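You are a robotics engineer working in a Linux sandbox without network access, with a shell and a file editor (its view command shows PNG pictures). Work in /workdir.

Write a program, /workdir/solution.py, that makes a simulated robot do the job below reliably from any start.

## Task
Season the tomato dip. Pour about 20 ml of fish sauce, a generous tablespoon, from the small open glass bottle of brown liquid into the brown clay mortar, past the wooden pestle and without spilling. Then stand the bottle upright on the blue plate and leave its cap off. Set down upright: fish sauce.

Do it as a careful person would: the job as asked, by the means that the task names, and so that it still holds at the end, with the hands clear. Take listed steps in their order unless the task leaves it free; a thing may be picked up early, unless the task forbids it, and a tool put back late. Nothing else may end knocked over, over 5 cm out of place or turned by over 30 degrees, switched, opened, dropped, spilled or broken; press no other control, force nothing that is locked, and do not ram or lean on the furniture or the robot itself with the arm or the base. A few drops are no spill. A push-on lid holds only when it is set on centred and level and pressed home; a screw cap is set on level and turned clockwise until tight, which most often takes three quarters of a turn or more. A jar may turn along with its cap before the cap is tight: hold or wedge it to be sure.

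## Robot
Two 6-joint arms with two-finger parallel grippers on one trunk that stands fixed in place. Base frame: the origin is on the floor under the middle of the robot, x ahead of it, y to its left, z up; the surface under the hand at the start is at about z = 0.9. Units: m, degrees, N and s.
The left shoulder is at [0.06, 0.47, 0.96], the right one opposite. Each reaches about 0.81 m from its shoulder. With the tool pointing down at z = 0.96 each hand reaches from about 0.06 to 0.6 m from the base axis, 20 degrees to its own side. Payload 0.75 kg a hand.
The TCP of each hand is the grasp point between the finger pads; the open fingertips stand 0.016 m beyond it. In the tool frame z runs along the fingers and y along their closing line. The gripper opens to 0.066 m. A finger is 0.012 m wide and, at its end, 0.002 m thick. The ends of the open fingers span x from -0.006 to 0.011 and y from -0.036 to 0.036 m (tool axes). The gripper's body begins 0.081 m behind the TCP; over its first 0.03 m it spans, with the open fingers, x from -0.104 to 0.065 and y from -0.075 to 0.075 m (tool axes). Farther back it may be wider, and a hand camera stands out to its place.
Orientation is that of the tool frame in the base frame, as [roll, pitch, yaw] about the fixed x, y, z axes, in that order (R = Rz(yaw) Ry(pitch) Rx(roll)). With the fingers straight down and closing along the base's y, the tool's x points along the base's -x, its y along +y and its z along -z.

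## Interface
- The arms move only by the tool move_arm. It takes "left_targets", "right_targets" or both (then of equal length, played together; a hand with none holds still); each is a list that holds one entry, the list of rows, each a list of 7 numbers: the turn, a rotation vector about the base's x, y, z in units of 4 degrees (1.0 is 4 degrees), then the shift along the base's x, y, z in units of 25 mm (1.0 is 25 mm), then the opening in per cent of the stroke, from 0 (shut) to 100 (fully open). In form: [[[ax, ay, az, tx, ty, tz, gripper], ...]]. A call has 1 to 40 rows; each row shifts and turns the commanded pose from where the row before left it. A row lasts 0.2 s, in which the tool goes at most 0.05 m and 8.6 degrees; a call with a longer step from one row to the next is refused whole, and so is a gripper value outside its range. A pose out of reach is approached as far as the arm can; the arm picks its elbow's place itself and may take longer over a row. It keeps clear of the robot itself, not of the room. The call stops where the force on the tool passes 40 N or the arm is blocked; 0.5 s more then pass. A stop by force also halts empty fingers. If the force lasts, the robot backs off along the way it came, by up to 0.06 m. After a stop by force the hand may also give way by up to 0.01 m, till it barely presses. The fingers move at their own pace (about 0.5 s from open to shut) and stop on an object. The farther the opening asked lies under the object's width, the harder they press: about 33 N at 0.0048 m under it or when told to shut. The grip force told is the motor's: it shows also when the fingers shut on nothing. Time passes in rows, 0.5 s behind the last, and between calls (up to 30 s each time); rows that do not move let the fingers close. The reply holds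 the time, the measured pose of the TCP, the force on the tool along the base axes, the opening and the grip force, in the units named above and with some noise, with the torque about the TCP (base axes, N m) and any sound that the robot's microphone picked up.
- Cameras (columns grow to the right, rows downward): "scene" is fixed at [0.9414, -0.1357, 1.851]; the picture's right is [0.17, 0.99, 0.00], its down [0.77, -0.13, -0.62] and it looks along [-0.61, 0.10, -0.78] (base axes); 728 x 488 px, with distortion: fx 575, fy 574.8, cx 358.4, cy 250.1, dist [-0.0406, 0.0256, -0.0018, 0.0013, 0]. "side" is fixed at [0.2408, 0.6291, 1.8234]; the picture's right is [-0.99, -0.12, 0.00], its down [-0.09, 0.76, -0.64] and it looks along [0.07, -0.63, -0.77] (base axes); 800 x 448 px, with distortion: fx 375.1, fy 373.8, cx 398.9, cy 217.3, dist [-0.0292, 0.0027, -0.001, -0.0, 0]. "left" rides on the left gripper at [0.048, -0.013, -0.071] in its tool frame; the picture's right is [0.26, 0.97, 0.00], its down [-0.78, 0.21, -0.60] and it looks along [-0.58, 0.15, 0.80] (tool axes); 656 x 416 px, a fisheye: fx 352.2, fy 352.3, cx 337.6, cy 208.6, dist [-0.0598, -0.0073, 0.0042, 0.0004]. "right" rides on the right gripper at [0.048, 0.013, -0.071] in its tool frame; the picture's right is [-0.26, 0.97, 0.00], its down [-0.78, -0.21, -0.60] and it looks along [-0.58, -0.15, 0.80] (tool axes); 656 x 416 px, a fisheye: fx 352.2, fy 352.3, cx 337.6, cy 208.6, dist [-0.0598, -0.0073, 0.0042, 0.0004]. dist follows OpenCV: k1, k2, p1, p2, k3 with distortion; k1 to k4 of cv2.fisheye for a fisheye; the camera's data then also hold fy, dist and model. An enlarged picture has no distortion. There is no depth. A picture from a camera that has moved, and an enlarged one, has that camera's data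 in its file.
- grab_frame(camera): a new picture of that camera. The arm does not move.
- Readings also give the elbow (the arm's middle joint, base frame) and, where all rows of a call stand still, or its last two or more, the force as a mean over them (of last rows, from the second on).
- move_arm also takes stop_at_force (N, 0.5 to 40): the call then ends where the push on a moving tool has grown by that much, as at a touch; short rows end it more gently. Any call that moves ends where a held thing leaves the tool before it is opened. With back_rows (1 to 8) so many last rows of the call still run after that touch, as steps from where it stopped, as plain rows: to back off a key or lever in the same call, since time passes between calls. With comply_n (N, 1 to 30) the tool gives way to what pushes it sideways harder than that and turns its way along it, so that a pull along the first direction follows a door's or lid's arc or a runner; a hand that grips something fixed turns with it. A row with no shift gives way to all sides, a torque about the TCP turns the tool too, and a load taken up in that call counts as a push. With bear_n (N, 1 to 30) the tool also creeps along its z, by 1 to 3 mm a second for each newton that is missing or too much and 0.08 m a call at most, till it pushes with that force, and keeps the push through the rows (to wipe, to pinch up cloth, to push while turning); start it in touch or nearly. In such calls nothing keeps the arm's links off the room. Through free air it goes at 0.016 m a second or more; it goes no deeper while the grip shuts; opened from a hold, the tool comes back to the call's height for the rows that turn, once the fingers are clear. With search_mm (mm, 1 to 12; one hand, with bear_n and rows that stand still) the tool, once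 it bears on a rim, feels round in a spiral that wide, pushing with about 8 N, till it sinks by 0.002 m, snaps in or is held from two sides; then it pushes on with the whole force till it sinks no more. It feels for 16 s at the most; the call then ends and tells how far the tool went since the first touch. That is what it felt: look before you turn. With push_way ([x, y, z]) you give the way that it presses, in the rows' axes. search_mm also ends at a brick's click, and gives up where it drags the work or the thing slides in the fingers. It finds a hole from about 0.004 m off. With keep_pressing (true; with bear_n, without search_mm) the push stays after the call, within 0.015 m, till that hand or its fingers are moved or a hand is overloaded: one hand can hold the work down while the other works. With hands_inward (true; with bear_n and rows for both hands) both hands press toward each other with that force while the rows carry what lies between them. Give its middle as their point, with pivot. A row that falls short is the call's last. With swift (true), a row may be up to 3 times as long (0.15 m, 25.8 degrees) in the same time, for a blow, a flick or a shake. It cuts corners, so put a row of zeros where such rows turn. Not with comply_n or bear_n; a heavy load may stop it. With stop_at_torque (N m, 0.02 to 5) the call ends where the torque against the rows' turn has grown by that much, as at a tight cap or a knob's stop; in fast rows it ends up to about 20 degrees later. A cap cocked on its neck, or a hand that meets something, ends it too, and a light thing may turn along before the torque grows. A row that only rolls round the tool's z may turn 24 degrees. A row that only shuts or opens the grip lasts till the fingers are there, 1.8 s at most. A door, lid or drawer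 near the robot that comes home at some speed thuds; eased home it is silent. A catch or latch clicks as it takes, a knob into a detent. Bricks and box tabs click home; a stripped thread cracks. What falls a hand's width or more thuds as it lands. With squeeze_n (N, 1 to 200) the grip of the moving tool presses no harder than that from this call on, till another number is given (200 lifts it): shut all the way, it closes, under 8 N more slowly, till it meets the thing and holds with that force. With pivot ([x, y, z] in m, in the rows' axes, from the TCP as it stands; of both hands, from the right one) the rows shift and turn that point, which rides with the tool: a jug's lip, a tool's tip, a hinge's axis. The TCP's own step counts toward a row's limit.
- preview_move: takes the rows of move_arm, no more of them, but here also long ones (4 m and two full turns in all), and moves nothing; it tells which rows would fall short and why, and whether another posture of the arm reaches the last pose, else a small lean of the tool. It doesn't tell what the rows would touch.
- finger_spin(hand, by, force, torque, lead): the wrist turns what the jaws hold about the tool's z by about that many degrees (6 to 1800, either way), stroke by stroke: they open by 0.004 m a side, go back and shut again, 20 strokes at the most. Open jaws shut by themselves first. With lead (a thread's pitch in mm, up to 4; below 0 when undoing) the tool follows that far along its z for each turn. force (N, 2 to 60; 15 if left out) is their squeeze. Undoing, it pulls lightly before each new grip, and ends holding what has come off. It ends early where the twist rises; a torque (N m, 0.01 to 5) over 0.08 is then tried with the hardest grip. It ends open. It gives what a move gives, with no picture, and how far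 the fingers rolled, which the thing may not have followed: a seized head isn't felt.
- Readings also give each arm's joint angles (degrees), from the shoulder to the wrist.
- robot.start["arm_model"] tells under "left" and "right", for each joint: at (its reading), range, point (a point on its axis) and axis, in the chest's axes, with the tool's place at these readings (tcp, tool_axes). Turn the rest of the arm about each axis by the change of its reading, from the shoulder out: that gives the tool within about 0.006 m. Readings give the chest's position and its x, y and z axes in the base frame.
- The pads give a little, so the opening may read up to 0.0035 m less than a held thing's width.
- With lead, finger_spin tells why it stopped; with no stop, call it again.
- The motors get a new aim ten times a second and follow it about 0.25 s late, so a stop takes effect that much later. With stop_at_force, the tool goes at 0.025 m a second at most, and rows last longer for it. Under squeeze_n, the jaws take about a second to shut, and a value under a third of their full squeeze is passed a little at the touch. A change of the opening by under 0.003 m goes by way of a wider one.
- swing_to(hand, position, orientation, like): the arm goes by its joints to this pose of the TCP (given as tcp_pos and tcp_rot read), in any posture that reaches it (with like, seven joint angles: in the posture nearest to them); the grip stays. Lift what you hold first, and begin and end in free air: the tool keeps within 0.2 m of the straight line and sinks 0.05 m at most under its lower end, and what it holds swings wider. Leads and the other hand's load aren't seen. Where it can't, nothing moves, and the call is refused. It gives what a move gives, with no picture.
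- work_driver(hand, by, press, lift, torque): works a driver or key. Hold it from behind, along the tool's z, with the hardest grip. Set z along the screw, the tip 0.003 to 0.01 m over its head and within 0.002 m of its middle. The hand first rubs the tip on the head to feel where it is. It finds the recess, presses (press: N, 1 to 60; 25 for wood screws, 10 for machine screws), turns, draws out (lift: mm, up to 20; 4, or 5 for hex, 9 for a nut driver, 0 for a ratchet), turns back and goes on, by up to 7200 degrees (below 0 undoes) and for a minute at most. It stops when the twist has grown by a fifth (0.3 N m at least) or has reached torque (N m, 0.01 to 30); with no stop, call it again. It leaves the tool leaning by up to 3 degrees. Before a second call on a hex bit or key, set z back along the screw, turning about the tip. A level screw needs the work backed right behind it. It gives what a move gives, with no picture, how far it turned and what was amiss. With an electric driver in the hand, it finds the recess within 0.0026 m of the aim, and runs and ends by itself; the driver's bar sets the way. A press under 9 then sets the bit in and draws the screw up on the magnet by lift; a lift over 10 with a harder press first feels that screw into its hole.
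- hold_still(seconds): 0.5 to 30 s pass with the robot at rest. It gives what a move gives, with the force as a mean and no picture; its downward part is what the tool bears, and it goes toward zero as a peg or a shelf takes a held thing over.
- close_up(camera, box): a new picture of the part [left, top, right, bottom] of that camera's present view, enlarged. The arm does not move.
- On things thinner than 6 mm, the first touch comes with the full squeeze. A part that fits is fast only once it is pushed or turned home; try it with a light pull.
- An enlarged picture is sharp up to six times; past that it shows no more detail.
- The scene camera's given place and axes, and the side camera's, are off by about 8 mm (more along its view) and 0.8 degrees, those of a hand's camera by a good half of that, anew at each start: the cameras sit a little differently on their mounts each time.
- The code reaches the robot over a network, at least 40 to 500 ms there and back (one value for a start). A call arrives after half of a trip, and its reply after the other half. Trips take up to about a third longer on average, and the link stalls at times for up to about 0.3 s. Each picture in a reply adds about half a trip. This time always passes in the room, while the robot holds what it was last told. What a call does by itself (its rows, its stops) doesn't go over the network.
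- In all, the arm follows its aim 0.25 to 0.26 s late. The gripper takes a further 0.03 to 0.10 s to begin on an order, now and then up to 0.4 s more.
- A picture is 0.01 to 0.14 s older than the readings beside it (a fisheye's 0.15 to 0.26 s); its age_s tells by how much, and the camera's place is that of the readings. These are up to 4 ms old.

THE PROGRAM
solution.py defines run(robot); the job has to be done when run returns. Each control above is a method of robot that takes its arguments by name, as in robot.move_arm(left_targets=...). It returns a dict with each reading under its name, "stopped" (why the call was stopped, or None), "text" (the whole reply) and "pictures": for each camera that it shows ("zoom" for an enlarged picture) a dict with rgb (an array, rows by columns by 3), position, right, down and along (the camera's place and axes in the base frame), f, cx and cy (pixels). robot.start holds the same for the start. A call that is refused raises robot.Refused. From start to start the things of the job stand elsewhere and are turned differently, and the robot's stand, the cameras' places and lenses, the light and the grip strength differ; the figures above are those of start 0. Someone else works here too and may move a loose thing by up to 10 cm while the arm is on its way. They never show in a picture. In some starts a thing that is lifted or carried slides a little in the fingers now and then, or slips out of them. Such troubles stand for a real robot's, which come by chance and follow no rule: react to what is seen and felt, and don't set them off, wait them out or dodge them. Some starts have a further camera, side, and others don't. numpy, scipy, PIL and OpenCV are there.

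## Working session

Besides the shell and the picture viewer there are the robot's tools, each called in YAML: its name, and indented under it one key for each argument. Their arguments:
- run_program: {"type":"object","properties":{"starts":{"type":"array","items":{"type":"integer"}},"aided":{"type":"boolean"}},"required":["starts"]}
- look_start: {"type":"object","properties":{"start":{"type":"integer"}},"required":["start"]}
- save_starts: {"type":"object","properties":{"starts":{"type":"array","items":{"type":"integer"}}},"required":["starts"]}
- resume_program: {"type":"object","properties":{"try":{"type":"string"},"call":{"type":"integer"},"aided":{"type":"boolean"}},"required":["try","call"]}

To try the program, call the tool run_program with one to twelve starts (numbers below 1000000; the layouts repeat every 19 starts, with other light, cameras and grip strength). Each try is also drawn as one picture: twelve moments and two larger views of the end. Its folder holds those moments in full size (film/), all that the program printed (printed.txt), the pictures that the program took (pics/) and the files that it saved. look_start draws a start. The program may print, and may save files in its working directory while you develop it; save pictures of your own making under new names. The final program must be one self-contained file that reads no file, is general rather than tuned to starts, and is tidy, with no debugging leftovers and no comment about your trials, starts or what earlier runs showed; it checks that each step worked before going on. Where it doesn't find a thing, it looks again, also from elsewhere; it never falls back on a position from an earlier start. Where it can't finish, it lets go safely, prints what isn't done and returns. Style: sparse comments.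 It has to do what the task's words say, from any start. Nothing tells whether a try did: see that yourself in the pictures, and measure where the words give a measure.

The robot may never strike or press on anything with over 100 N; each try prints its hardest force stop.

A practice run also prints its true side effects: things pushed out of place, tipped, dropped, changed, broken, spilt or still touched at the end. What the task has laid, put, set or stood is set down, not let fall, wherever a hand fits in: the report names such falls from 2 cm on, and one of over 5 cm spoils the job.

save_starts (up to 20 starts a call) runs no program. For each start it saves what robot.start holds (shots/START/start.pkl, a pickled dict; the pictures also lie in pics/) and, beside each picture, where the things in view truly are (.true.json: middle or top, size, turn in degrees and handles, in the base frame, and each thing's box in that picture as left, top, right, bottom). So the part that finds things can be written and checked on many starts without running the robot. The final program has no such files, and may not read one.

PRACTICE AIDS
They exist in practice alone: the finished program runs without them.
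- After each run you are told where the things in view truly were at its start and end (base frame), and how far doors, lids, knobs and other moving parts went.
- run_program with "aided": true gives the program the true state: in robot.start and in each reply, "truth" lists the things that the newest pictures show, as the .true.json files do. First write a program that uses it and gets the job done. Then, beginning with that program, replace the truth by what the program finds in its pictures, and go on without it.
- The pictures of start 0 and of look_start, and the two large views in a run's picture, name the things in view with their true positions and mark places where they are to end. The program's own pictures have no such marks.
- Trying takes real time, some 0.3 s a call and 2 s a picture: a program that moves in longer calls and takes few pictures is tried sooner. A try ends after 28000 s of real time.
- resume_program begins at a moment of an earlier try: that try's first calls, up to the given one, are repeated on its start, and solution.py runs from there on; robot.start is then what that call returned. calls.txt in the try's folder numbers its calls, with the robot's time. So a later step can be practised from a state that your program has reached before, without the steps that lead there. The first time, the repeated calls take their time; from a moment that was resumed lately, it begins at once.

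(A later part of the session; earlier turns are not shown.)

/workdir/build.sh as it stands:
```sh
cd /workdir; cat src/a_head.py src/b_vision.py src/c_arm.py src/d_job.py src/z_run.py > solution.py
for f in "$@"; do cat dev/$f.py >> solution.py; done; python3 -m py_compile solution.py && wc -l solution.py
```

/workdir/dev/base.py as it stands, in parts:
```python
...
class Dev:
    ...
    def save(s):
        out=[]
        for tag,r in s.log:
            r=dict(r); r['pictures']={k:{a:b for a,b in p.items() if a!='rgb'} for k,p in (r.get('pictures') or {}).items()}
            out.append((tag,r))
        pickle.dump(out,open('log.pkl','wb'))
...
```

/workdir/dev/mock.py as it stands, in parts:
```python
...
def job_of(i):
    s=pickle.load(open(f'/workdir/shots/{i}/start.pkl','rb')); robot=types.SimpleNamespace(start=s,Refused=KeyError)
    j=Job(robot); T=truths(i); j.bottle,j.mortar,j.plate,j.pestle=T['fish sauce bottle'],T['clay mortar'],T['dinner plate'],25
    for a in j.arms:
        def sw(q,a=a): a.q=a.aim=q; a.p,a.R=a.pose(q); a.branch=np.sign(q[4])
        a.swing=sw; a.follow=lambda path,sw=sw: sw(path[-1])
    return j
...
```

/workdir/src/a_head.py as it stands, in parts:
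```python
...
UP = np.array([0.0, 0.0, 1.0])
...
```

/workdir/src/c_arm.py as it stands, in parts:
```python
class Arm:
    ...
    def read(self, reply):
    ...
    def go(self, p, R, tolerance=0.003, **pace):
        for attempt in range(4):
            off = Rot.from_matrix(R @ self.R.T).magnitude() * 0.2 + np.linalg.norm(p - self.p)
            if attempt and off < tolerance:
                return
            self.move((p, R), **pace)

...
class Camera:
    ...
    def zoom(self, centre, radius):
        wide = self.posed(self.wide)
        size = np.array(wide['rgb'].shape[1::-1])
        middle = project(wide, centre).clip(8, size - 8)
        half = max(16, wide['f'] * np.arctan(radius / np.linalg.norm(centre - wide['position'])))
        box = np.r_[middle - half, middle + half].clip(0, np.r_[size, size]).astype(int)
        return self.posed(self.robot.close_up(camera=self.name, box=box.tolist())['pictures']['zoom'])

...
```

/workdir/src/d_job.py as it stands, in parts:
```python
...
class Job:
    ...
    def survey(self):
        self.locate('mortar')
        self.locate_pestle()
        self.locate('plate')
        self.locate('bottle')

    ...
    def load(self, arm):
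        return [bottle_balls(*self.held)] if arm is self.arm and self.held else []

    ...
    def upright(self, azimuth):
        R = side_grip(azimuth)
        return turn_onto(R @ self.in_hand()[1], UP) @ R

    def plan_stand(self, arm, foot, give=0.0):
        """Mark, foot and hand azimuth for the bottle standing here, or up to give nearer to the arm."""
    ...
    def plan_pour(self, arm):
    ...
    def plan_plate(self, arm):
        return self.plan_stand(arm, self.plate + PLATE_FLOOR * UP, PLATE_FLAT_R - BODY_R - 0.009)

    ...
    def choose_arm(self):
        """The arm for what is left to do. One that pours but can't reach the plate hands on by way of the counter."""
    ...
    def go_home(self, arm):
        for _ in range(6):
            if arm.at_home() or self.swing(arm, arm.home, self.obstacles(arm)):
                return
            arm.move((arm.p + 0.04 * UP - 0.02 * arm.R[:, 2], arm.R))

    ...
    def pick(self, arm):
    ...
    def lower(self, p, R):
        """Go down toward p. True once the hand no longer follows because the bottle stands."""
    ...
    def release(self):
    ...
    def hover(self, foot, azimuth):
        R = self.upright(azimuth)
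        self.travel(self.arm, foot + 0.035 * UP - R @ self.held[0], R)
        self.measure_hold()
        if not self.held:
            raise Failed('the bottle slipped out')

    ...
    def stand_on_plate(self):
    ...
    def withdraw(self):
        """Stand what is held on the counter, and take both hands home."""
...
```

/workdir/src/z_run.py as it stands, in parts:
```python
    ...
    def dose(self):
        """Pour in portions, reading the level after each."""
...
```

View /workdir/runs/012_start8/pics/000_scene.png

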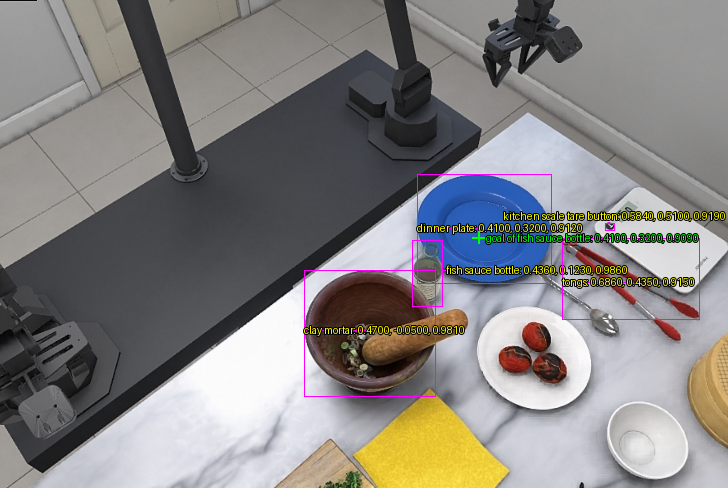

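View /workdir/runs/012_start8/pics/000_side.png

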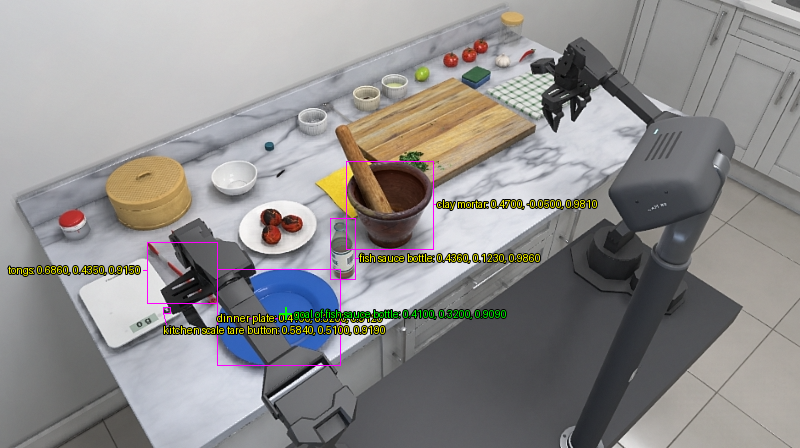

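```bash
cd /workdir; cat > dev/weigh.py <<'EOF'


from PIL import Image
def _weigh(self, tag):
    arm = self.arm
    mark, foot, az = self.plan_stand(arm, np.array([0.665, 0.56, self.counter + 0.02]))
    print('scale plan', mark, az)
    self.hover(foot, az)
    R = self.upright(az)
    p = foot - R @ self.held[0]
    arm.go(p + 0.018 * UP, R, 0.002, step=0.006)
    self.lower(p - 0.025 * UP, R)
    self.release()
    self.go_home(arm)
    self.robot.hold_still(seconds=2)
    for cam in self.fixed + [self.eyes[arm]]:
        Image.fromarray(cam.zoom(np.array([0.6, 0.56, 0.92]), 0.1)['rgb']).save(f'scale_{tag}_{cam.name}.png')
    counter, taken = self.counter, self.taken_from
    self.counter = counter + 0.02
    self.bottle = np.r_[self.bottle[:2], self.counter]
    align, self.align_cameras = self.align_cameras, lambda: None
    la, self.locate_again = self.locate_again, lambda n: None
    self.pick(arm)
    self.align_cameras, self.locate_again = align, la
    self.counter, self.taken_from = counter, taken

def _attempt(self):
    self.survey()
    self.pick(self.choose_arm())
    _weigh(self, 'a')
    self.dose()
    _weigh(self, 'b')
    self.stand_on_plate()
    self.withdraw()
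Job.attempt = _attempt
EOF
sh build.sh hook weigh
```

```text
1226 solution.py
```

run_program:
  starts: [8,27]
  aided: true

```text
start 8: the program ran to its end; ended at 473 s after 309 calls; force stops 0; side effects: fish sauce tipped; spilled 34 ml or g; fish sauce was dropped, not set down; something was spilt; picture: runs/013_start8/film.png
truly, at the start (base frame, m): fish sauce bottle middle [0.436, 0.123, 0.986], turned 170.0 degrees; clay mortar middle [0.47, -0.05, 0.981], turned -90.0 degrees; dinner plate middle [0.41, 0.32, 0.912], turned -90.0 degrees; kitchen scale tare button middle [0.584, 0.51, 0.919], slid to -0.0 (shut 0.0, open 0.002); tongs middle [0.686, 0.435, 0.915], turned 2.0 degrees
truly, at the end (base frame, m): fish sauce bottle middle [0.4, 0.068, 0.926], turned 152.0 degrees; clay mortar middle [0.47, -0.05, 0.981], turned -90.0 degrees; dinner plate middle [0.41, 0.32, 0.912], turned -90.0 degrees; kitchen scale tare button middle [0.584, 0.51, 0.919], slid to -0.0 (shut 0.0, open 0.002); tongs middle [0.686, 0.435, 0.915], turned 2.0 degrees; kitchen scale middle [0.67, 0.565, 0.909], turned -90.0 degrees
truly, parts that move: kitchen scale tare button slides from 0 (shut) to 2 (open) mm: -0 at the start, -0 to -0 on the way, -0 at the end; dial turns from 0 (shut) to 355 (open) degrees: 0 at the start, 0 to 0 on the way, 0 at the end
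scale plan 2.154770648371124 45
   !! 196 move_arm stopped in row 25 (left hand): the held thing left the tool; the commanded pose is now the measured one None
Trouble: the left arm was stopped: stopped in row 25 (left hand): the held thing left the tool; the commanded pose is now the measured one.
Trouble: the bottle was not found.
Trouble: the bottle was not found.
Trouble: the bottle was not found.
Trouble: the bottle was not found.
Trouble: the bottle was not found.
Not done: 20 of 20 ml are poured.
Not done: the bottle is not seen standing on the plate.
END 309 472.4 cpu 28.160558936

start 27: the program ran to its end; ended at 254 s after 201 calls; force stops 0; side effects: none; picture: runs/013_start27/film.png
truly, at the start (base frame, m): fish sauce bottle middle [0.436, 0.123, 0.986], turned 170.0 degrees; clay mortar middle [0.47, -0.05, 0.981], turned -90.0 degrees; dinner plate middle [0.41, 0.32, 0.912], turned -90.0 degrees; kitchen scale tare button middle [0.584, 0.51, 0.919], slid to -0.0 (shut 0.0, open 0.002); tongs middle [0.686, 0.435, 0.915], turned 2.0 degrees
truly, at the end (base frame, m): fish sauce bottle middle [0.402, 0.32, 0.993], turned -168.0 degrees; clay mortar middle [0.47, -0.05, 0.981], turned -90.0 degrees; dinner plate middle [0.41, 0.32, 0.912], turned -90.0 degrees; kitchen scale tare button middle [0.584, 0.51, 0.919], slid to -0.0 (shut 0.0, open 0.002); tongs middle [0.686, 0.435, 0.915], turned 2.0 degrees; kitchen scale middle [0.67, 0.565, 0.909], turned -90.0 degrees
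truly, parts that move: kitchen scale tare button slides from 0 (shut) to 2 (open) mm: -0 at the start, -0 to -0 on the way, -0 at the end; dial turns from 0 (shut) to 355 (open) degrees: 0 at the start, 0 to 0 on the way, 0 at the end
scale plan 2.125411704354397 45
scale plan 2.1610627033946517 45
Poured 23.2 ml; the bottle stands on the plate.
END 201 253.7 cpu 11.403858006
```

```bash
cd /workdir; python3 dev/sm.py 013; grep -n "measure_hold\|trickle\|measure_dose\|!!" runs/013_start8/trace.txt | cut -c1-150 | head -50; python3 - <<'EOF'
import pickle,numpy as np
L,P=pickle.load(open('/workdir/runs/013_start8/log.pkl','rb'))
for n,name,kw,r in L:
    if name=='move_arm' and 60<n<198 and 'left_targets' in kw:
        print(n,r['time_s'],len(kw['left_targets'][0]),r['left_tcp_pos'],r['left_tcp_rot'],r['left_width'],r['left_grasp_force'])
print(L[195][3]['text'][:600])
EOF
python3 - <<'EOF'
from PIL import Image
import glob
fs=sorted(glob.glob('/workdir/runs/013_start*/scale_*_s*.png'));print(fs)
W=Image.new('RGB',(330*3,330*2))
for i,f in enumerate(fs): W.paste(Image.open(f).resize((330,330)),(330*(i//2),330*(i%2)))
W.save('/workdir/pics/a.png')
EOF
```

```text
013_start8: left again#16 hold#34(81/-4/1)  «scale plan 2.154770648371124 45»hold#38(87/-6/2) lowT24 hold#77(82/-2/1) =0.0 ~[9@86.2: 128 115 43 0 64 @86.5] est12.5 hold#136(90/-6/2) =4.9 [4@85.9: 79 270 @86.7] est13.1 hold#163(93/-3/3) =16.3 [5@86.0: 151 37 @86.0] est19.6  «!! 196 move_arm stopped in row 25 (left hand): the held thing left the tool; the commanded» «Trouble: the left arm was stopped: stopped in row 25 (left hand): the held thing left the »hold#196lost!  «Trouble: the bottle was not found.» «Trouble: the bottle was not found.» «Trouble: the bottle was not found.» «Trouble: the bottle was not found.»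 «Trouble: the bottle was not found.» «Not done: 20 of 20 ml are poured.» «Not done: the bottle is not seen standing on the plate.» «END 309 472.4 cpu 28.160558936»
013_start27: left hold#26(81/-2/2)  «scale plan 2.125411704354397 45»hold#30(81/-4/1) lowT24 hold#70(80/0/1) =0.0 [5@84.7: 13 0 75 72 106 104 38 27 49 139 @86.5] est13.7 =23.2  «scale plan 2.1610627033946517 45»hold#142(81/-4/0) lowT24 hold#183(79/0/1) hold#187(81/-6/1) lowT25  «Poured 23.2 ml; the bottle stands on the plate.» «END 201 253.7 cpu 11.403858006»
28:[ 34  44.4] measure_hold () -> True h 0.0806 out -0.0039 lean 0.7 w 0.0483
31:[ 38  57.2] measure_hold () -> True h 0.0874 out -0.0057 lean 1.7 w 0.0482
42:[ 77 124.8] measure_hold () -> True h 0.0816 out -0.0016 lean 0.7 w 0.0491
50:[ 83 137.8] measure_hold () -> True h 0.0817 out -0.0016 lean 0.6 w 0.0491
54:[ 89 148.0] measure_dose  -> None poured 0.0
101:[134 202.7] trickle () -> None drops 778 est 12.5
103:[136 208.9] measure_hold () -> True h 0.0897 out -0.0057 lean 1.5 w 0.0479
106:[140 213.7] measure_dose  -> None poured 4.9
130:[161 247.8] trickle () -> None drops 1735 est 13.1
132:[163 253.9] measure_hold () -> True h 0.0930 out -0.0033 lean 2.6 w 0.0479
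135:[168 260.1] measure_dose  -> None poured 16.3
162:[195 300.6] trickle () -> None drops 2054 est 19.6
163:   !! 196 move_arm stopped in row 25 (left hand): the held thing left the tool; the commanded pose is now the measured one None
165:[196 306.4] measure_hold () -> False lost w 0.0002
62 103.9 11 [0.6256, 0.518, 1.0169] [-161.1, 78.3, -116.5] 0.066 0.1
63 105.2 2 [0.6254, 0.5172, 1.0191] [-159.2, 78.9, -114.5] 0.066 0.0
64 106.7 2 [0.6253, 0.5169, 1.0157] [-163.5, 78.4, -119.2] 0.066 0.0
65 108.0 2 [0.6245, 0.5155, 1.0171] [-160.4, 78.4, -115.7] 0.066 0.1
67 111.0 6 [0.6467, 0.54, 1.0165] [-160.3, 78.8, -115.8] 0.066 0.0
68 112.4 2 [0.648, 0.54, 1.0102] [-164.5, 77.8, -120.1] 0.066 0.1
69 113.9 2 [0.6476, 0.5381, 1.0128] [-160.3, 78.2, -115.7] 0.066 0.1
70 115.2 2 [0.6482, 0.5397, 1.0128] [-163.7, 78.3, -119.0] 0.066 0.1
72 118.0 5 [0.667, 0.5602, 1.0069] [-163.8, 78.3, -119.5] 0.066 0.0
73 119.4 2 [0.6675, 0.5598, 1.0071] [-161.2, 78.3, -116.5] 0.066 0.1
75 122.3 4 [0.6676, 0.5597, 1.0073] [-160.6, 78.1, -115.6] 0.0491 22.5
76 124.8 8 [0.6696, 0.5576, 1.0247] [-167.7, 77.2, -123.1] 0.0491 22.1
79 135.0 37 [0.4434, 0.1677, 1.144] [-155.5, 79.6, -175.7] 0.0491 22.1
80 136.4 2 [0.4446, 0.1617, 1.1355] [-157.4, 78.7, -178.5] 0.0491 21.9
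81 137.8 2 [0.4453, 0.1645, 1.1332] [-161.0, 78.4, 178.8] 0.0491 22.0
84 140.7 2 [0.4451, 0.1638, 1.1316] [-160.4, 78.1, 179.2] 0.0491 21.6
85 142.0 2 [0.4448, 0.1635, 1.1344] [-160.5, 78.9, 179.0] 0.0491 22.3
91 156.2 25 [0.4382, 0.0539, 1.1325] [105.3, 25.6, 103.7] 0.0483 20.5
92 157.6 2 [0.4382, 0.0532, 1.1342] [105.0, 25.7, 103.7] 0.0483 20.8
94 163.3 20 [0.439, 0.0516, 1.1335] [103.3, 9.4, 99.4] 0.0483 20.5
97 166.2 3 [0.4388, 0.0513, 1.1326] [103.3, 8.9, 99.2] 0.0483 20.4
100 169.2 3 [0.4386, 0.0512, 1.1319] [103.3, 8.5, 99.1] 0.0483 21.0
104 172.7 3 [0.4385, 0.0509, 1.132] [103.3, 8.2, 99.0] 0.0483 20.3
107 175.6 3 [0.4384, 0.051, 1.1314] [103.3, 7.0, 98.8] 0.0483 20.6
110 178.5 3 [0.4385, 0.0511, 1.1317] [103.3, 6.8, 98.8] 0.0483 20.5
113 181.6 3 [0.4385, 0.0506, 1.1317] [103.3, 6.1, 98.6] 0.0483 20.6
116 184.7 3 [0.4386, 0.0506, 1.1319] [103.3, 6.0, 98.6] 0.0483 20.2
119 187.6 3 [0.4385, 0.0505, 1.1293] [103.3, 5.1, 98.2] 0.0483 21.0
122 190.1 1 [0.4386, 0.0505, 1.1296] [103.3, 5.1, 98.3] 0.0483 20.6
125 192.7 1 [0.4386, 0.0506, 1.1298] [103.3, 5.1, 98.3] 0.0483 20.8
128 195.2 1 [0.439, 0.0506, 1.1299] [103.3, 5.2, 98.3] 0.0483 20.4
131 198.2 3 [0.439, 0.051, 1.1301] [103.3, 4.7, 98.3] 0.0483 21.1
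134 202.7 10 [0.4389, 0.0509, 1.1301] [104.5, 24.2, 103.3] 0.0483 20.7
135 208.9 26 [0.4442, 0.1651, 1.1368] [-161.6, 79.3, 177.8] 0.0479 20.6
137 211.2 3 [0.4501, 0.1561, 1.1329] [-169.1, 77.9, 170.5] 0.0479 20.0
142 222.1 25 [0.441, 0.0457, 1.1281] [107.4, 23.6, 104.5] 0.0479 19.9
143 223.5 2 [0.4447, 0.0462, 1.1321] [105.7, 24.0, 104.2] 0.0479 20.7
145 229.7 23 [0.4461, 0.0452, 1.133] [104.0, 5.5, 99.1] 0.0479 20.1
146 231.4 4 [0.4463, 0.0451, 1.1331] [104.0, 4.8, 98.9] 0.0479 19.9
149 234.3 3 [0.4464, 0.045, 1.1327] [104.0, 4.4, 98.9] 0.0479 19.9
152 237.3 3 [0.4468, 0.0438, 1.1324] [104.0, 4.0, 98.7] 0.0479 19.9
155 240.3 3 [0.4469, 0.044, 1.1317] [104.1, 3.4, 98.5] 0.0479 20.4
158 243.4 3 [0.447, 0.044, 1.1317] [104.1, 2.6, 98.4] 0.0479 20.5
161 247.8 10 [0.4469, 0.0444, 1.1307] [105.3, 22.3, 103.7] 0.0479 20.2
162 253.9 26 [0.4477, 0.1548, 1.1314] [-173.2, 78.1, 166.1] 0.0479 20.2
164 256.2 2 [0.4513, 0.1522, 1.1353] [-172.9, 76.9, 166.8] 0.0479 20.5
165 257.6 2 [0.4532, 0.1519, 1.1331] [-170.2, 76.5, 169.5] 0.0481 20.2
170 268.4 25 [0.4393, 0.0405, 1.1275] [108.1, 23.4, 105.1] 0.0482 20.4
171 269.8 2 [0.4443, 0.041, 1.13] [107.3, 23.3, 104.4] 0.048 20.0
172 271.1 2 [0.4416, 0.0414, 1.1316] [107.1, 23.9, 104.9] 0.048 19.8
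173 272.4 2 [0.4439, 0.0408, 1.1285] [107.4, 22.7, 104.2] 0.048 20.0
174 273.8 2 [0.4427, 0.0416, 1.1328] [107.3, 23.7, 104.7] 0.0482 20.0
176 280.1 23 [0.4425, 0.0424, 1.1368] [105.5, 4.8, 98.9] 0.0482 20.4
177 282.0 5 [0.4423, 0.0425, 1.1373] [105.5, 4.2, 98.7] 0.0482 19.9
180 284.8 3 [0.4417, 0.0423, 1.1379] [105.5, 3.7, 98.5] 0.0482 19.9
183 287.8 3 [0.4418, 0.0427, 1.1386] [105.5, 3.2, 98.4] 0.0482 20.1
186 290.7 3 [0.4417, 0.0423, 1.1389] [105.4, 2.9, 98.1] 0.0482 19.8
189 293.7 3 [0.4415, 0.0427, 1.1397] [105.4, 2.3, 98.1] 0.0479 20.3
192 296.2 1 [0.4413, 0.0427, 1.1403] [105.4, 2.4, 98.1] 0.0479 19.7
195 300.6 10 [0.4412, 0.043, 1.1416] [106.6, 22.0, 103.7] 0.0479 20.2
196 306.4 26 [0.4528, 0.1508, 1.1345] [172.3, 76.4, 154.7] 0.0002 17.2
197 308.6 4 [0.4529, 0.1505, 1.1349] [172.6, 76.4, 155.0] 0.0662 0.1
time_s: 306.4
left_tcp_pos: [0.4528, 0.1508, 1.1345]
left_tcp_rot: [172.3, 76.4, 154.7]
left_wrist_force: [-8.3, 13.4, -4.4]
left_moment: [0.03, -0.02, -0.3]
left_width: 0.0002
left_grasp_force: 17.2
left_joint angles: [51.6, -2.8, 0.0, 108.6, -89.3, 33.1, 96.3]
left_elbow: [0.0888, 0.4359, 1.2627]
right_tcp_pos: [0.3593, 0.0189, 1.349]
right_tcp_rot: [140.2, -67.4, 101.9]
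right_wrist_force: [-2.2, -4.1, -7.4]
right_moment: [0.22, -0.11, 0.0]
right_width: 0.066
right_grasp_force: 0.0
right_joint angles: [57.9, 15.8, 0.0, 38.4, 2.4, 53.0, 163.0]
right_elbow: [0.1326, -0.3511, 1.2289]
left joint
['/workdir/runs/013_start27/scale_a_scene.png', '/workdir/runs/013_start27/scale_a_side.png', '/workdir/runs/013_start27/scale_b_scene.png', '/workdir/runs/013_start27/scale_b_side.png', '/workdir/runs/013_start8/scale_a_scene.png', '/workdir/runs/013_start8/scale_a_side.png']
```

View /workdir/pics/a.png

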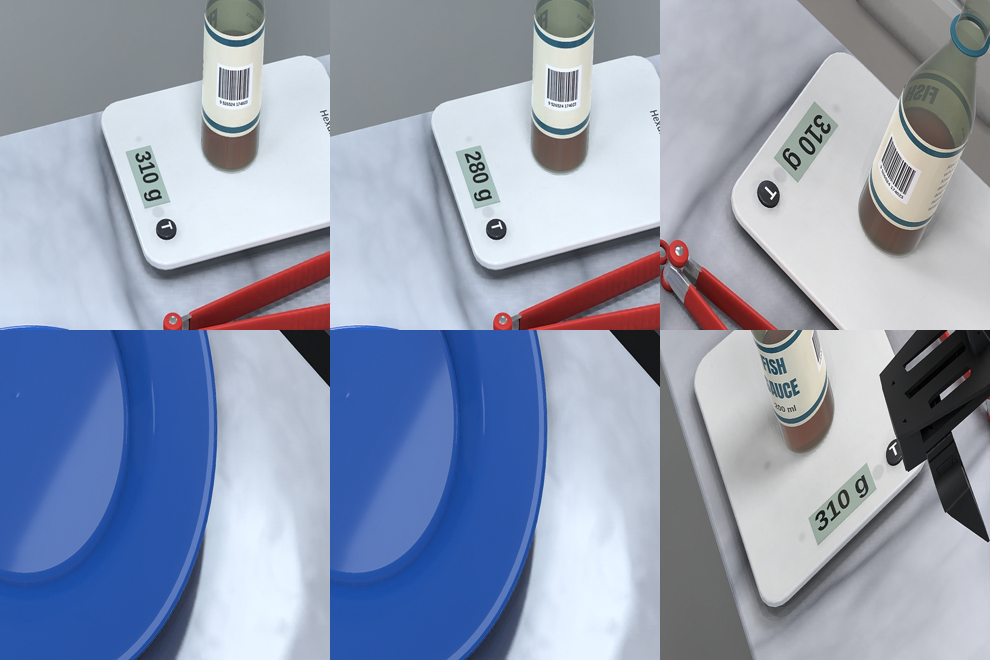

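View /workdir/runs/013_start8/film.png

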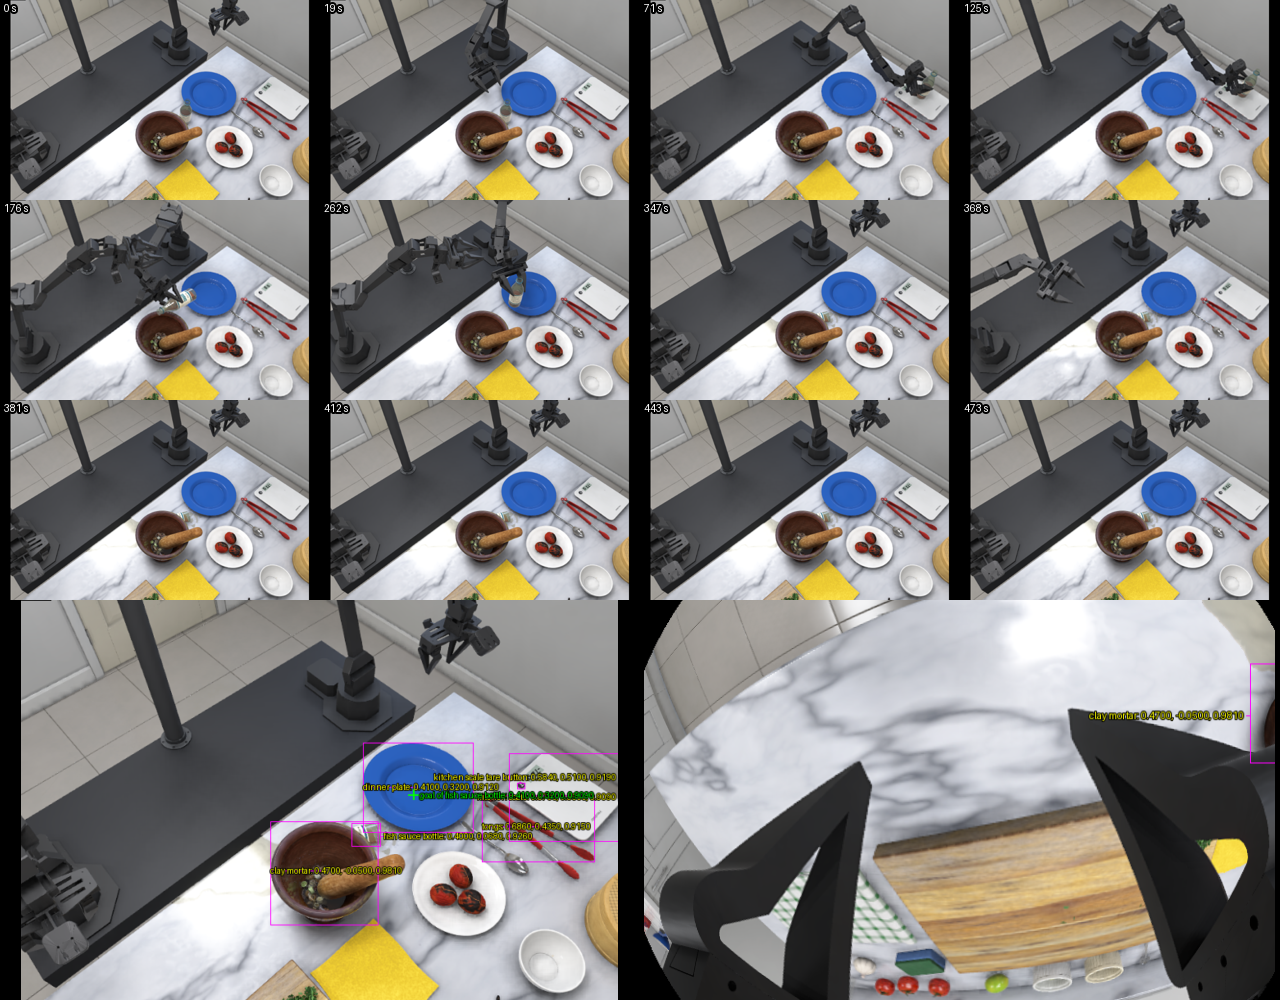

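```bash
cd /workdir; python3 - <<'EOF'
import pickle,numpy as np
from scipy.spatial.transform import Rotation as Rot
np.set_printoptions(precision=4,suppress=True)
L,P=pickle.load(open('/workdir/runs/013_start8/log.pkl','rb'))
for n,name,kw,r in L:
    t=[x for x in r.get('truth') or [] if x['name']=='fish sauce bottle']
    if t and 76<n<203 and (n<100 or n>130):
        t=t[0]; R=Rot.from_euler('xyz',r['left_tcp_rot'],degrees=True).as_matrix()
        print(n,name[:5],r['time_s'],(np.array(t['centre'])-r['left_tcp_pos'])@R,t['tilt'],r['left_width'])
EOF
ls runs/013_start8/pics | sed -n '1,400p' | grep png | tr '\n' ' ' | cut -c1-2500; sed -n 190,200p runs/013_start8/calls.txt | cut -c1-200
```

```text
000_left.png 000_right.png 000_scene.png 000_side.png 001_scene.png 002_scene.png 003_side.png 004_scene.png 005_scene.png 006_zoom.png 009_scene.png 010_zoom.png 015_zoom.png 016_zoom.png 017_zoom.png 018_scene.png 022_zoom.png 029_zoom.png 031_zoom.png 034_zoom.png 035_zoom.png 036_zoom.png 040_zoom.png 045_zoom.png 068_zoom.png 069_zoom.png 070_zoom.png 075_zoom.png 081_zoom.png 087_zoom.png 091_zoom.png 095_zoom.png 096_scene.png 101_scene.png 102_zoom.png 108_right.png 109_zoom.png 110_scene.png 113_scene.png 115_zoom.png 116_zoom.png 118_zoom.png 120_zoom.png 122_zoom.png 123_zoom.png 124_zoom.png 126_zoom.png 127_zoom.png 130_zoom.png 131_zoom.png 133_zoom.png 134_zoom.png 136_zoom.png 137_zoom.png 139_zoom.png 141_zoom.png 143_zoom.png 144_zoom.png 146_zoom.png 147_zoom.png 149_zoom.png 150_zoom.png 153_zoom.png 154_zoom.png 156_zoom.png 157_zoom.png 161_zoom.png 164_right.png 165_zoom.png 166_scene.png 169_scene.png 172_zoom.png 173_zoom.png 175_zoom.png 176_zoom.png 179_zoom.png 180_zoom.png 182_zoom.png 183_zoom.png 185_zoom.png 186_zoom.png 190_zoom.png 194_right.png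 195_zoom.png 196_scene.png 202_scene.png 205_zoom.png 206_zoom.png 208_zoom.png 209_zoom.png 211_zoom.png 212_zoom.png 215_zoom.png 216_zoom.png 218_zoom.png 219_zoom.png 221_zoom.png 222_zoom.png 229_scene.png 230_scene.png 231_side.png 232_scene.png 233_scene.png 234_zoom.png 235_side.png 236_zoom.png 238_left.png 239_zoom.png 241_left.png 242_zoom.png 246_right.png 247_zoom.png 249_right.png 250_zoom.png 252_scene.png 253_scene.png 254_side.png 255_scene.png 256_scene.png 257_zoom.png 258_side.png 259_zoom.png 261_left.png 262_zoom.png 264_left.png 265_zoom.png 269_right.png 270_zoom.png 272_right.png 273_zoom.png 275_scene.png 276_scene.png 277_side.png 278_scene.png 279_scene.png 280_zoom.png 281_side.png 282_zoom.png 284_left.png 285_zoom.png 287_left.png 288_zoom.png 291_right.png 292_zoom.png 295_right.png 296_zoom.png 298_scene.png 299_scene.png 300_side.png 301_scene.png 302_scene.png 303_zoom.png 304_side.png 305_zoom.png 307_left.png 308_zoom.png 310_left.png 311_zoom.png 314_right.png 315_zoom.png 318_right.png 319_zoom.png 321_scene.png 322_scene.png 323_side.png 324_scene.png 325_scene.png 326_zoom.png 327_side.png 328_zoom.png 330_left.png 331_zoom.png 333_left.png 334_zoom.png 337_right.png 338_zoom.png 341_right.png 342_zoom.png 
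190 294.1 s close_up
191 294.8 s close_up
192 296.2 s move_arm
193 296.7 s close_up
194 297.3 s close_up
195 300.6 s move_arm
196 306.4 s move_arm
197 308.6 s move_arm
198 311.5 s swing_to
199 314.8 s swing_to
200 315.2 s grab_frameTraceback (most recent call last):
  File "<stdin>", line 8, in <module>
KeyError: 'left_tcp_rot'
```

```bash
cd /workdir; cat > dev/inhand.py <<'EOF'
import pickle,sys,numpy as np
from scipy.spatial.transform import Rotation as Rot
np.set_printoptions(precision=0,suppress=True)
for d in sys.argv[1:]:
    L,P=pickle.load(open(f'/workdir/runs/{d}/log.pkl','rb'))
    last=None;prev=None;out=[]
    for n,name,kw,r in L:
        if 'left_tcp_rot' in r: last=r
        t=[x for x in r.get('truth') or [] if x['name']=='fish sauce bottle']
        if not(t and last): continue
        for h in('left','right'):
            if 0.01<last[h+'_width']<0.06:
                R=Rot.from_euler('xyz',last[h+'_tcp_rot'],degrees=True).as_matrix()
                v=(np.array(t[0]['centre'])-last[h+'_tcp_pos'])@R*1e3
                k=(v,last[h+'_width']*1e3)
                if prev is None or np.abs(v-prev[0]).max()>2.5 or abs(k[1]-prev[1])>.3:
                    out.append(f"#{n}@{last['time_s']:.0f} {v} t{t[0]['tilt']} w{k[1]:.1f} F{last[h+'_grasp_force']:.0f}"); prev=k
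    print(d,' | '.join(out))
EOF
python3 dev/inhand.py 013_start8; python3 - <<'EOF'
from PIL import Image
fs=['102_zoom','161_zoom','190_zoom','116_zoom','173_zoom','222_zoom']
W=Image.new('RGB',(330*3,330*2))
for i,f in enumerate(fs): W.paste(Image.open(f'/workdir/runs/013_start8/pics/{f}.png').resize((330,330)),(330*(i%3),330*(i//3)))
W.save('/workdir/pics/a.png')
EOF
```

```text
013_start8 #32@42 [ 2. 10. -5.] t0 w48.3 F22 | #35@54 [ 8. 10. -1.] t2 w48.2 F22 | #75@122 [ 1. 10.  2.] t0 w49.1 F22 | #79@135 [ 1.  6. -3.] t3 w49.1 F22 | #91@156 [ 5. -4. -2.] t65 w48.3 F20 | #106@173 [ 3. -7. -1.] t82 w48.3 F20 | #135@209 [10.  6. -6.] t3 w47.9 F21 | #142@222 [16. -4.  0.] t65 w47.9 F20 | #162@254 [14.  6. -4.] t2 w47.9 F20 | #164@256 [20.  6. -3.] t1 w47.9 F20 | #170@268 [25. -4.  2.] t66 w48.2 F20 | #186@291 [22. -5.  3.] t86 w48.2 F20 | #189@294 [23. -5.  3.] t87 w47.9 F20
```

View /workdir/pics/a.png

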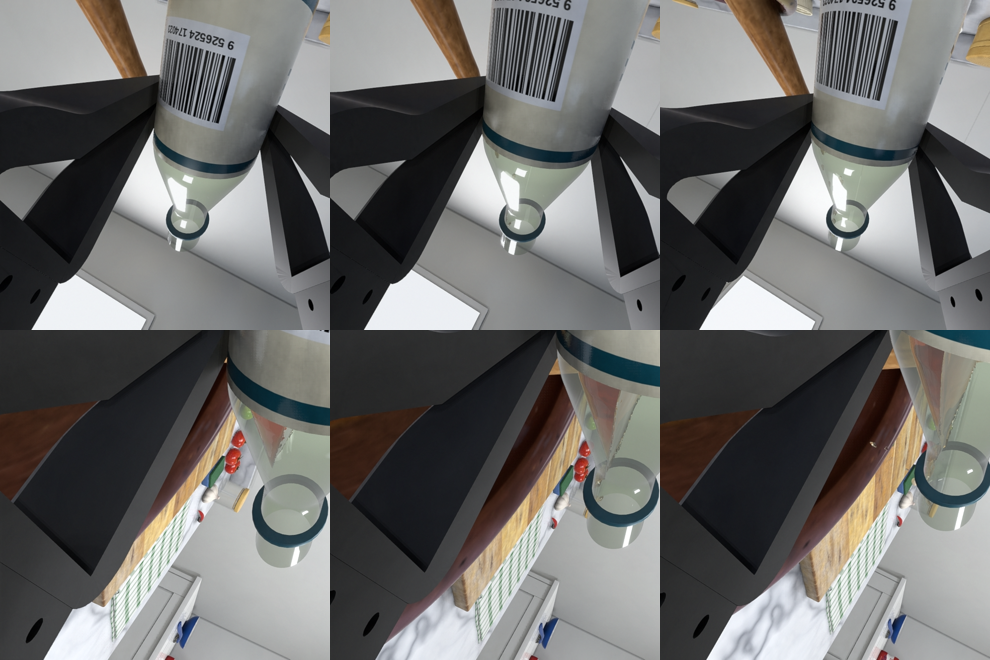

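```bash
cd /workdir; grep -n "GRIP_Z, GRIP" old/*/a_head.py; cat dev/mock.py; cat dev/mock2.py; python3 dev/inhand.py 010_start48 010_start39 011_start65 011_start62 013_start27
```

```text
old/src_009/a_head.py:21:GRIP_Z, GRIP_PITCH, STANDOFF = 0.084, 14, 0.13
old/src_010/a_head.py:21:GRIP_Z, GRIP_PITCH, STANDOFF = 0.08, 14, 0.13
old/src_011/a_head.py:21:GRIP_Z, GRIP_PITCH, STANDOFF = 0.08, 14, 0.13
import pickle,types,json,glob,time,sys
for f in 'a_head b_vision c_arm'.split(): exec(open(f'/workdir/src/{f}.py').read())
exec(open('/workdir/src/d_job.py').read()+open('/workdir/src/z_run.py').read())
np.set_printoptions(precision=2,suppress=True,linewidth=170)
def truths(i):
    T={}
    for f in glob.glob(f'/workdir/shots/{i}/pics/*.true.json'):
        for t in json.load(open(f))['things']: T[t['name']]=np.array([*t['centre'][:2],.9])
    return T
def job_of(i):
    s=pickle.load(open(f'/workdir/shots/{i}/start.pkl','rb')); robot=types.SimpleNamespace(start=s,Refused=KeyError)
    j=Job(robot); T=truths(i); j.bottle,j.mortar,j.plate,j.pestle=T['fish sauce bottle'],T['clay mortar'],T['dinner plate'],25
    for a in j.arms:
        def sw(q,a=a): a.q=a.aim=q; a.p,a.R=a.pose(q); a.branch=np.sign(q[4])
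        a.swing=sw; a.follow=lambda path,sw=sw: sw(path[-1])
    return j
if __name__=='__main__':
  for i in range(19):
    j=job_of(i); t0=time.time(); line=f'{i:2d} '
    for a,br in itertools.product(j.arms,(1,-1)):
        a.work_branch=br; g=j.plan_stand(a,j.bottle); pl=j.plan_stand(a,j.plate+.009*UP,.02); po=j.plan_pour(a)
        if po[0]>-9 and g[0]>-9: line+=f'| {a.hand[0]}{br} g {g[0]:.2f}@{g[2]} pour {po[0]:.2f}{po[1]} pl {pl[0]:.2f}@{pl[2]} {np.linalg.norm((pl[1]-j.plate)[:2]):.2f} '
    print(line,round(time.time()-t0,1))
exec(open('/workdir/dev/mock.py').read().split("if __name__")[0])
for i in range(19):
    j=job_of(i); t0=time.time(); a=j.arm=j.choose_arm(); line=f'{i:2d} {a.hand} {a.work_branch} '
    j.get_ready(a); line+=f'ready {a.p} '
    p,R=j.standoff(a); j.travel(a,p,R); a.go(p+STANDOFF*R[:,2],R); j.held=j.in_hand(); a.go(a.p+.035*UP,R)
    mark,plan=j.plan_pour(a); poses=j.pour_poses(*plan); j.travel(a,*poses[0]); line+=f"{np.array(plan)} "+f'clr {min(j.clearance(a.balls(q,j.load(a))) for q in a.line(poses[1:])):.3f} '
    sweep=np.vstack([a.balls(a.ik(*pose),j.load(a)) for pose in poses]); f=j.other(a)
    target=a.p+a.R@(j.held[0]+.075*j.held[1]); n=0
    for _ in j.viewpoints(f,target,(.26,.32,.38),[sweep],3):
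        if not n: e=j.eyes[f].posed(j.eyes[f].wide)['position']-target; line+=f'off-front {angle_between(e*[1,1,0],a.R[:,2]*[1,1,0]):.0f} el {90-angle_between(e,UP):.0f} d {np.linalg.norm(e):.2f} fr {f.freedom(f.q):.2f} gap {gap_between(f.balls(f.q),sweep):.3f}'
        n+=1
    j.go_home(f); line+=f' n{n} home {np.allclose(f.q,f.home)}'
    m,foot,az=j.plan_plate(a); j.measure_hold=lambda:True; j.hover(foot,az); a.go(a.p-.035*UP,a.R); j.bottle=foot; j.held=None; j.back_off(a,STANDOFF); z=a.p[2]; j.go_home(a)
    print(line,np.allclose(a.q,a.home),round(time.time()-t0,1))
010_start48 #31@33 [-4. -3. -5.] t0 w47.9 F20 | #48@58 [-5.  0. -5.] t66 w47.8 F20 | #78@90 [-2. -2. -9.] t4 w46.9 F17 | #93@111 [-1.  1. -9.] t82 w46.8 F17 | #116@135 [  5.  -1. -11.] t5 w46.1 F16 | #131@156 [  7.   1. -13.] t82 w45.9 F20 | #160@183 [ 10.  -2. -15.] t7 w45.1 F19 | #178@208 [ 13.   1. -18.] t79 w44.5 F18 | #215@242 [ 13.  -2. -18.] t7 w44.5 F17 | #217@247 [ 19.  -1. -19.] t5 w43.4 F20 | #229@263 [ 19.  -0. -19.] t0 w43.7 F20 | #230@264 [ 19.  -0. -19.] t0 w43.3 F20 | #261@302 [-5. -2. -6.] t0 w47.8 F20 | #280@330 [-3. -3. -9.] t3 w46.9 F19
010_start39 #31@37 [ -1. -13.  -9.] t0 w47.8 F33 | #48@62 [-11.  -6. -10.] t66 w47.8 F33 | #56@73 [-12.  -3. -10.] t81 w47.8 F33 | #74@90 [-11.  -6. -10.] t66 w47.8 F34 | #75@96 [  1. -11. -10.] t1 w47.8 F33 | #81@103 [  0. -11. -10.] t2 w48.2 F33 | #85@109 [-11.  -6.  -9.] t66 w48.1 F33 | #92@120 [-12.  -4. -10.] t83 w48.1 F34 | #113@138 [-11.  -6. -10.] t67 w47.7 F33 | #114@144 [  1. -10. -10.] t1 w48.1 F32 | #123@157 [ -5.  -6. -14.] t65 w46.5 F28 | #129@166 [ -6.  -3. -15.] t84 w46.5 F28 | #145@183 [  9. -10. -14.] t1 w46.5 F27 | #212@266 [-1. 16.  0.] t2 w48.9 F33 | #213@269 [23. 14.  4.] t0 w48.2 F32 | #243@306 [-6. 17.  1.] t0 w48.6 F33 | #247@314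 [-1. 14.  0.] t2 w48.2 F31
011_start65 #31@29 [ 2. 11. -1.] t1 w49.0 F20 | #35@35 [ 1.  6. -4.] t3 w49.0 F20 | #45@51 [ 5. -5.  0.] t65 w48.3 F20 | #98@90 [ 2.  7. -5.] t4 w48.4 F20 | #107@104 [12. 11. -2.] t1 w48.0 F18
011_start62 #32@31 [-11.  28. -15.] t0 w48.2 F33 | #33@33 [-12.  26. -14.] t1 w48.2 F33 | #36@37 [-8. 23. -7.] t3 w47.6 F32 | #49@53 [ 17.  16. -13.] t63 w46.8 F33 | #52@59 [ 21.  11. -13.] t79 w46.8 F33 | #88@79 [ 22.   8. -13.] t85 w46.8 F33 | #109@90 [ 18.  16. -14.] t67 w46.8 F33 | #110@96 [ -6.  23. -10.] t4 w46.8 F33 | #118@108 [ -4.  23. -12.] t4 w46.8 F32
013_start27 #24@23 [ 1. 10. -2.] t0 w48.7 F33 | #27@34 [ 2. 10.  1.] t2 w48.4 F32 | #68@88 [-1. 10.  3.] t0 w49.3 F32 | #72@99 [-1.  5. -2.] t3 w49.3 F33 | #84@115 [ 0. -5.  3.] t67 w49.3 F33 | #92@125 [-1. -8.  2.] t83 w49.3 F33 | #132@151 [-1.  5. -2.] t1 w49.3 F33 | #140@167 [1. 9. 1.] t2 w48.7 F30 | #141@168 [2. 8. 1.] t2 w48.2 F30 | #181@220 [-1.  9.  4.] t0 w49.6 F33 | #185@229 [ 3. 10. -5.] t4 w47.6 F27 | #187@230 [ 6. 10. -8.] t4 w47.4 F27 | #189@232 [ 6. 10. -8.] t3 w46.9 F31
```

```bash
cd /workdir; cat > dev/mock3.py <<'EOF'
exec(open('/workdir/dev/mock.py').read().split("if __name__")[0])
GRIP_Z,GRIP_PITCH=float(sys.argv[1]),float(sys.argv[2])
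out=[]
for i in range(19):
    j=job_of(i)
    try:
        a=j.arm=j.choose_arm()
    except Failed: out.append(f'{i}:FAIL'); continue
    g=j.plan_stand(a,j.bottle); pl=j.plan_plate(a); po=j.plan_pour(a)
    out.append(f'{i}{a.hand[0]}:{g[0]:.1f}/{po[0]:.1f}/{pl[0]:.1f}')
print(sys.argv[1:],' '.join(out))
EOF
nproc; for v in "0.08 14" "0.07 14" "0.07 18" "0.068 20" "0.065 22" "0.062 25"; do OMP_NUM_THREADS=1 python3 dev/mock3.py $v & done; wait
```

```text
2
['0.065', '22'] 0r:1.9/0.8/0.1 1r:1.3/0.9/0.0 2r:0.7/0.8/1.5 3r:2.0/0.9/1.3 4r:1.1/0.9/0.1 5r:1.4/0.8/0.2 6l:1.5/0.9/1.7 7l:0.9/0.8/1.7 8l:1.6/0.9/1.7 9r:1.3/0.9/1.1 10l:1.1/0.9/1.6 11r:1.0/0.9/1.4 12r:1.5/0.8/1.5 13r:1.9/0.8/1.6 14r:1.3/0.9/1.6 15r:1.2/0.9/1.4 16r:0.9/0.9/1.3 17r:2.0/0.8/1.3 18r:1.7/0.8/1.4
['0.07', '14'] 0r:1.7/1.0/0.3 1r:1.3/1.0/0.3 2r:0.6/1.0/1.3 3r:1.8/1.1/1.2 4r:1.2/1.0/0.3 5r:1.3/1.0/0.4 6l:1.5/1.1/1.4 7l:0.9/1.0/1.4 8l:1.5/1.1/1.4 9r:1.2/1.0/1.1 10l:1.2/1.0/1.3 11r:0.9/1.0/1.2 12r:1.4/1.0/1.3 13r:1.7/1.0/1.3 14r:1.2/1.0/1.3 15r:1.1/1.0/1.3 16r:0.8/1.0/1.2 17r:1.8/1.0/1.2 18r:1.5/1.0/1.2
['0.068', '20'] 0r:1.9/0.9/0.2 1r:1.3/0.9/0.1 2r:0.6/0.9/1.5 3r:2.0/1.0/1.3 4r:1.2/0.9/0.2 5r:1.4/0.9/0.3 6l:1.5/1.0/1.7 7l:0.9/0.9/1.7 8l:1.6/1.0/1.7 9r:1.3/0.9/1.1 10l:1.1/0.9/1.6 11r:1.0/0.9/1.4 12r:1.5/0.9/1.5 13r:1.9/0.8/1.6 14r:1.3/0.9/1.6 15r:1.2/0.9/1.4 16r:0.9/0.9/1.3 17r:2.0/0.8/1.3 18r:1.7/0.9/1.4
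['0.062', '25'] 0r:2.0/0.7/-0.1 1r:1.2/0.8/-inf 2r:0.7/0.8/1.5 3r:2.0/0.9/1.3 4r:1.1/0.8/-0.0 5r:1.5/0.7/0.1 6l:1.4/0.8/1.8 7l:0.9/0.8/1.8 8l:1.6/0.8/1.8 9r:1.3/0.8/1.1 10l:1.1/0.8/1.7 11r:1.0/0.8/1.4 12r:1.5/0.7/1.5 13r:2.0/0.7/1.6 14r:1.3/0.8/1.7 15r:1.2/0.8/1.5 16r:0.9/0.8/1.3 17r:2.1/0.7/1.3 18r:1.7/0.8/1.4
['0.08', '14'] 0r:1.9/1.0/0.3 1r:1.3/1.0/0.3 2r:0.5/0.9/1.5 3r:1.9/1.1/1.4 4r:1.2/0.9/0.4 5r:1.3/0.9/0.4 6l:1.5/1.0/1.7 7l:0.9/0.9/1.7 8l:1.5/1.0/1.7 9r:1.2/1.0/1.2 10l:1.1/0.9/1.5 11r:0.8/0.9/1.4 12r:1.3/0.9/1.5 13r:1.9/0.9/1.6 14r:1.2/1.0/1.6 15r:1.1/1.0/1.5 16r:0.8/0.9/1.3 17r:2.0/0.9/1.3 18r:1.6/0.9/1.4
['0.07', '18'] 0r:1.9/0.9/0.2 1r:1.3/1.0/0.2 2r:0.6/0.9/1.5 3r:1.9/1.0/1.3 4r:1.2/0.9/0.2 5r:1.4/0.9/0.3 6l:1.5/1.0/1.6 7l:0.9/0.9/1.6 8l:1.6/1.0/1.6 9r:1.2/1.0/1.2 10l:1.2/1.0/1.5 11r:0.9/0.9/1.4 12r:1.4/0.9/1.5 13r:1.9/0.9/1.5 14r:1.2/1.0/1.6 15r:1.2/1.0/1.4 16r:0.8/0.9/1.3 17r:2.0/0.9/1.3 18r:1.6/0.9/1.4
```

```bash
cd /workdir; wc -l solution.py src/*; grep -n "GRIP_Z" src/*.py; sed -n '/def trickle/,/def carry_to_mortar/p' src/z_run.py
```

```text
  1226 solution.py
    67 src/a_head.py
   275 src/b_vision.py
   178 src/c_arm.py
   409 src/d_job.py
   151 src/z_run.py
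  2306 total
src/a_head.py:21:GRIP_Z, GRIP_PITCH, STANDOFF = 0.08, 14, 0.13
src/d_job.py:154:        return self.held or (-GRIP_Z * side_grip(0)[2], side_grip(0)[2])
src/d_job.py:285:        return self.bottle + GRIP_Z * UP - STANDOFF * R[:, 2], R
src/d_job.py:301:                arm.go(self.bottle + GRIP_Z * UP - gap * R[:, 2], R, 0.002, step=0.012)
src/d_job.py:328:        return abs(height - GRIP_Z) < 0.016 and -0.03 < outward < 0.007 and angle_between(axis, side_grip(0)[2]) < 12
    def trickle(self):
        """Tip till the sauce runs, keep it to a trickle till the drops seen add up to a portion, and tip back."""
        missing = DOSE_ML - self.poured
        portion = missing * np.interp(missing, (4, DOSE_ML), (1.0, 0.58))
        ml_per_drop = (self.poured + 4) / (self.drops + 250)
        begin = (self.last_tilt or LAST_DROP_TILT - (self.full or BANDS[1][0] * ML_PER_M) / ML_PER_DEGREE) - 2
        for _ in range(2):
            rest = begin - self.tilt()
            if rest > 0.5:
                self.roll([*np.diff(rest * (1 - np.cos(np.linspace(0, np.pi, 3 + int(rest)))) / 2), 0, 0])
        out, limit, period = 0.0, begin + 5, 2.0
        for _ in range(30):
            clock, flow = self.arm.time, self.stream() * period * ml_per_drop
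            if flow and not out:
                flow, limit = flow / 2, self.tilt() + 0.9 + portion / ML_PER_DEGREE
            out += flow
            if out + flow / 2 > portion or self.tilt() > limit:
                break
            self.roll([0.25, 0.25, 0] if flow < min(2.0, (portion - out) / 3) else [0])
            period = self.arm.time - clock
        self.last_tilt, self.blind_pours = self.tilt(), 0 if out else self.blind_pours + 1
        self.poured += out
        self.drops += out / ml_per_drop
        self.roll([-4, -6, -6, -4] + [0] * 6)

    def pour(self, poses):
        """From beside the mortar over it and back. False if the mortar turned out to have moved."""
        arm = self.arm
        arm.move(*poses[1:3], sweep=5)
        arm.go(*poses[2])
        in_place = not self.has_moved('mortar')
        if in_place:
            self.trickle()
        arm.move(poses[1], poses[0], sweep=5)
        return in_place

    def carry_to_mortar(self):
```

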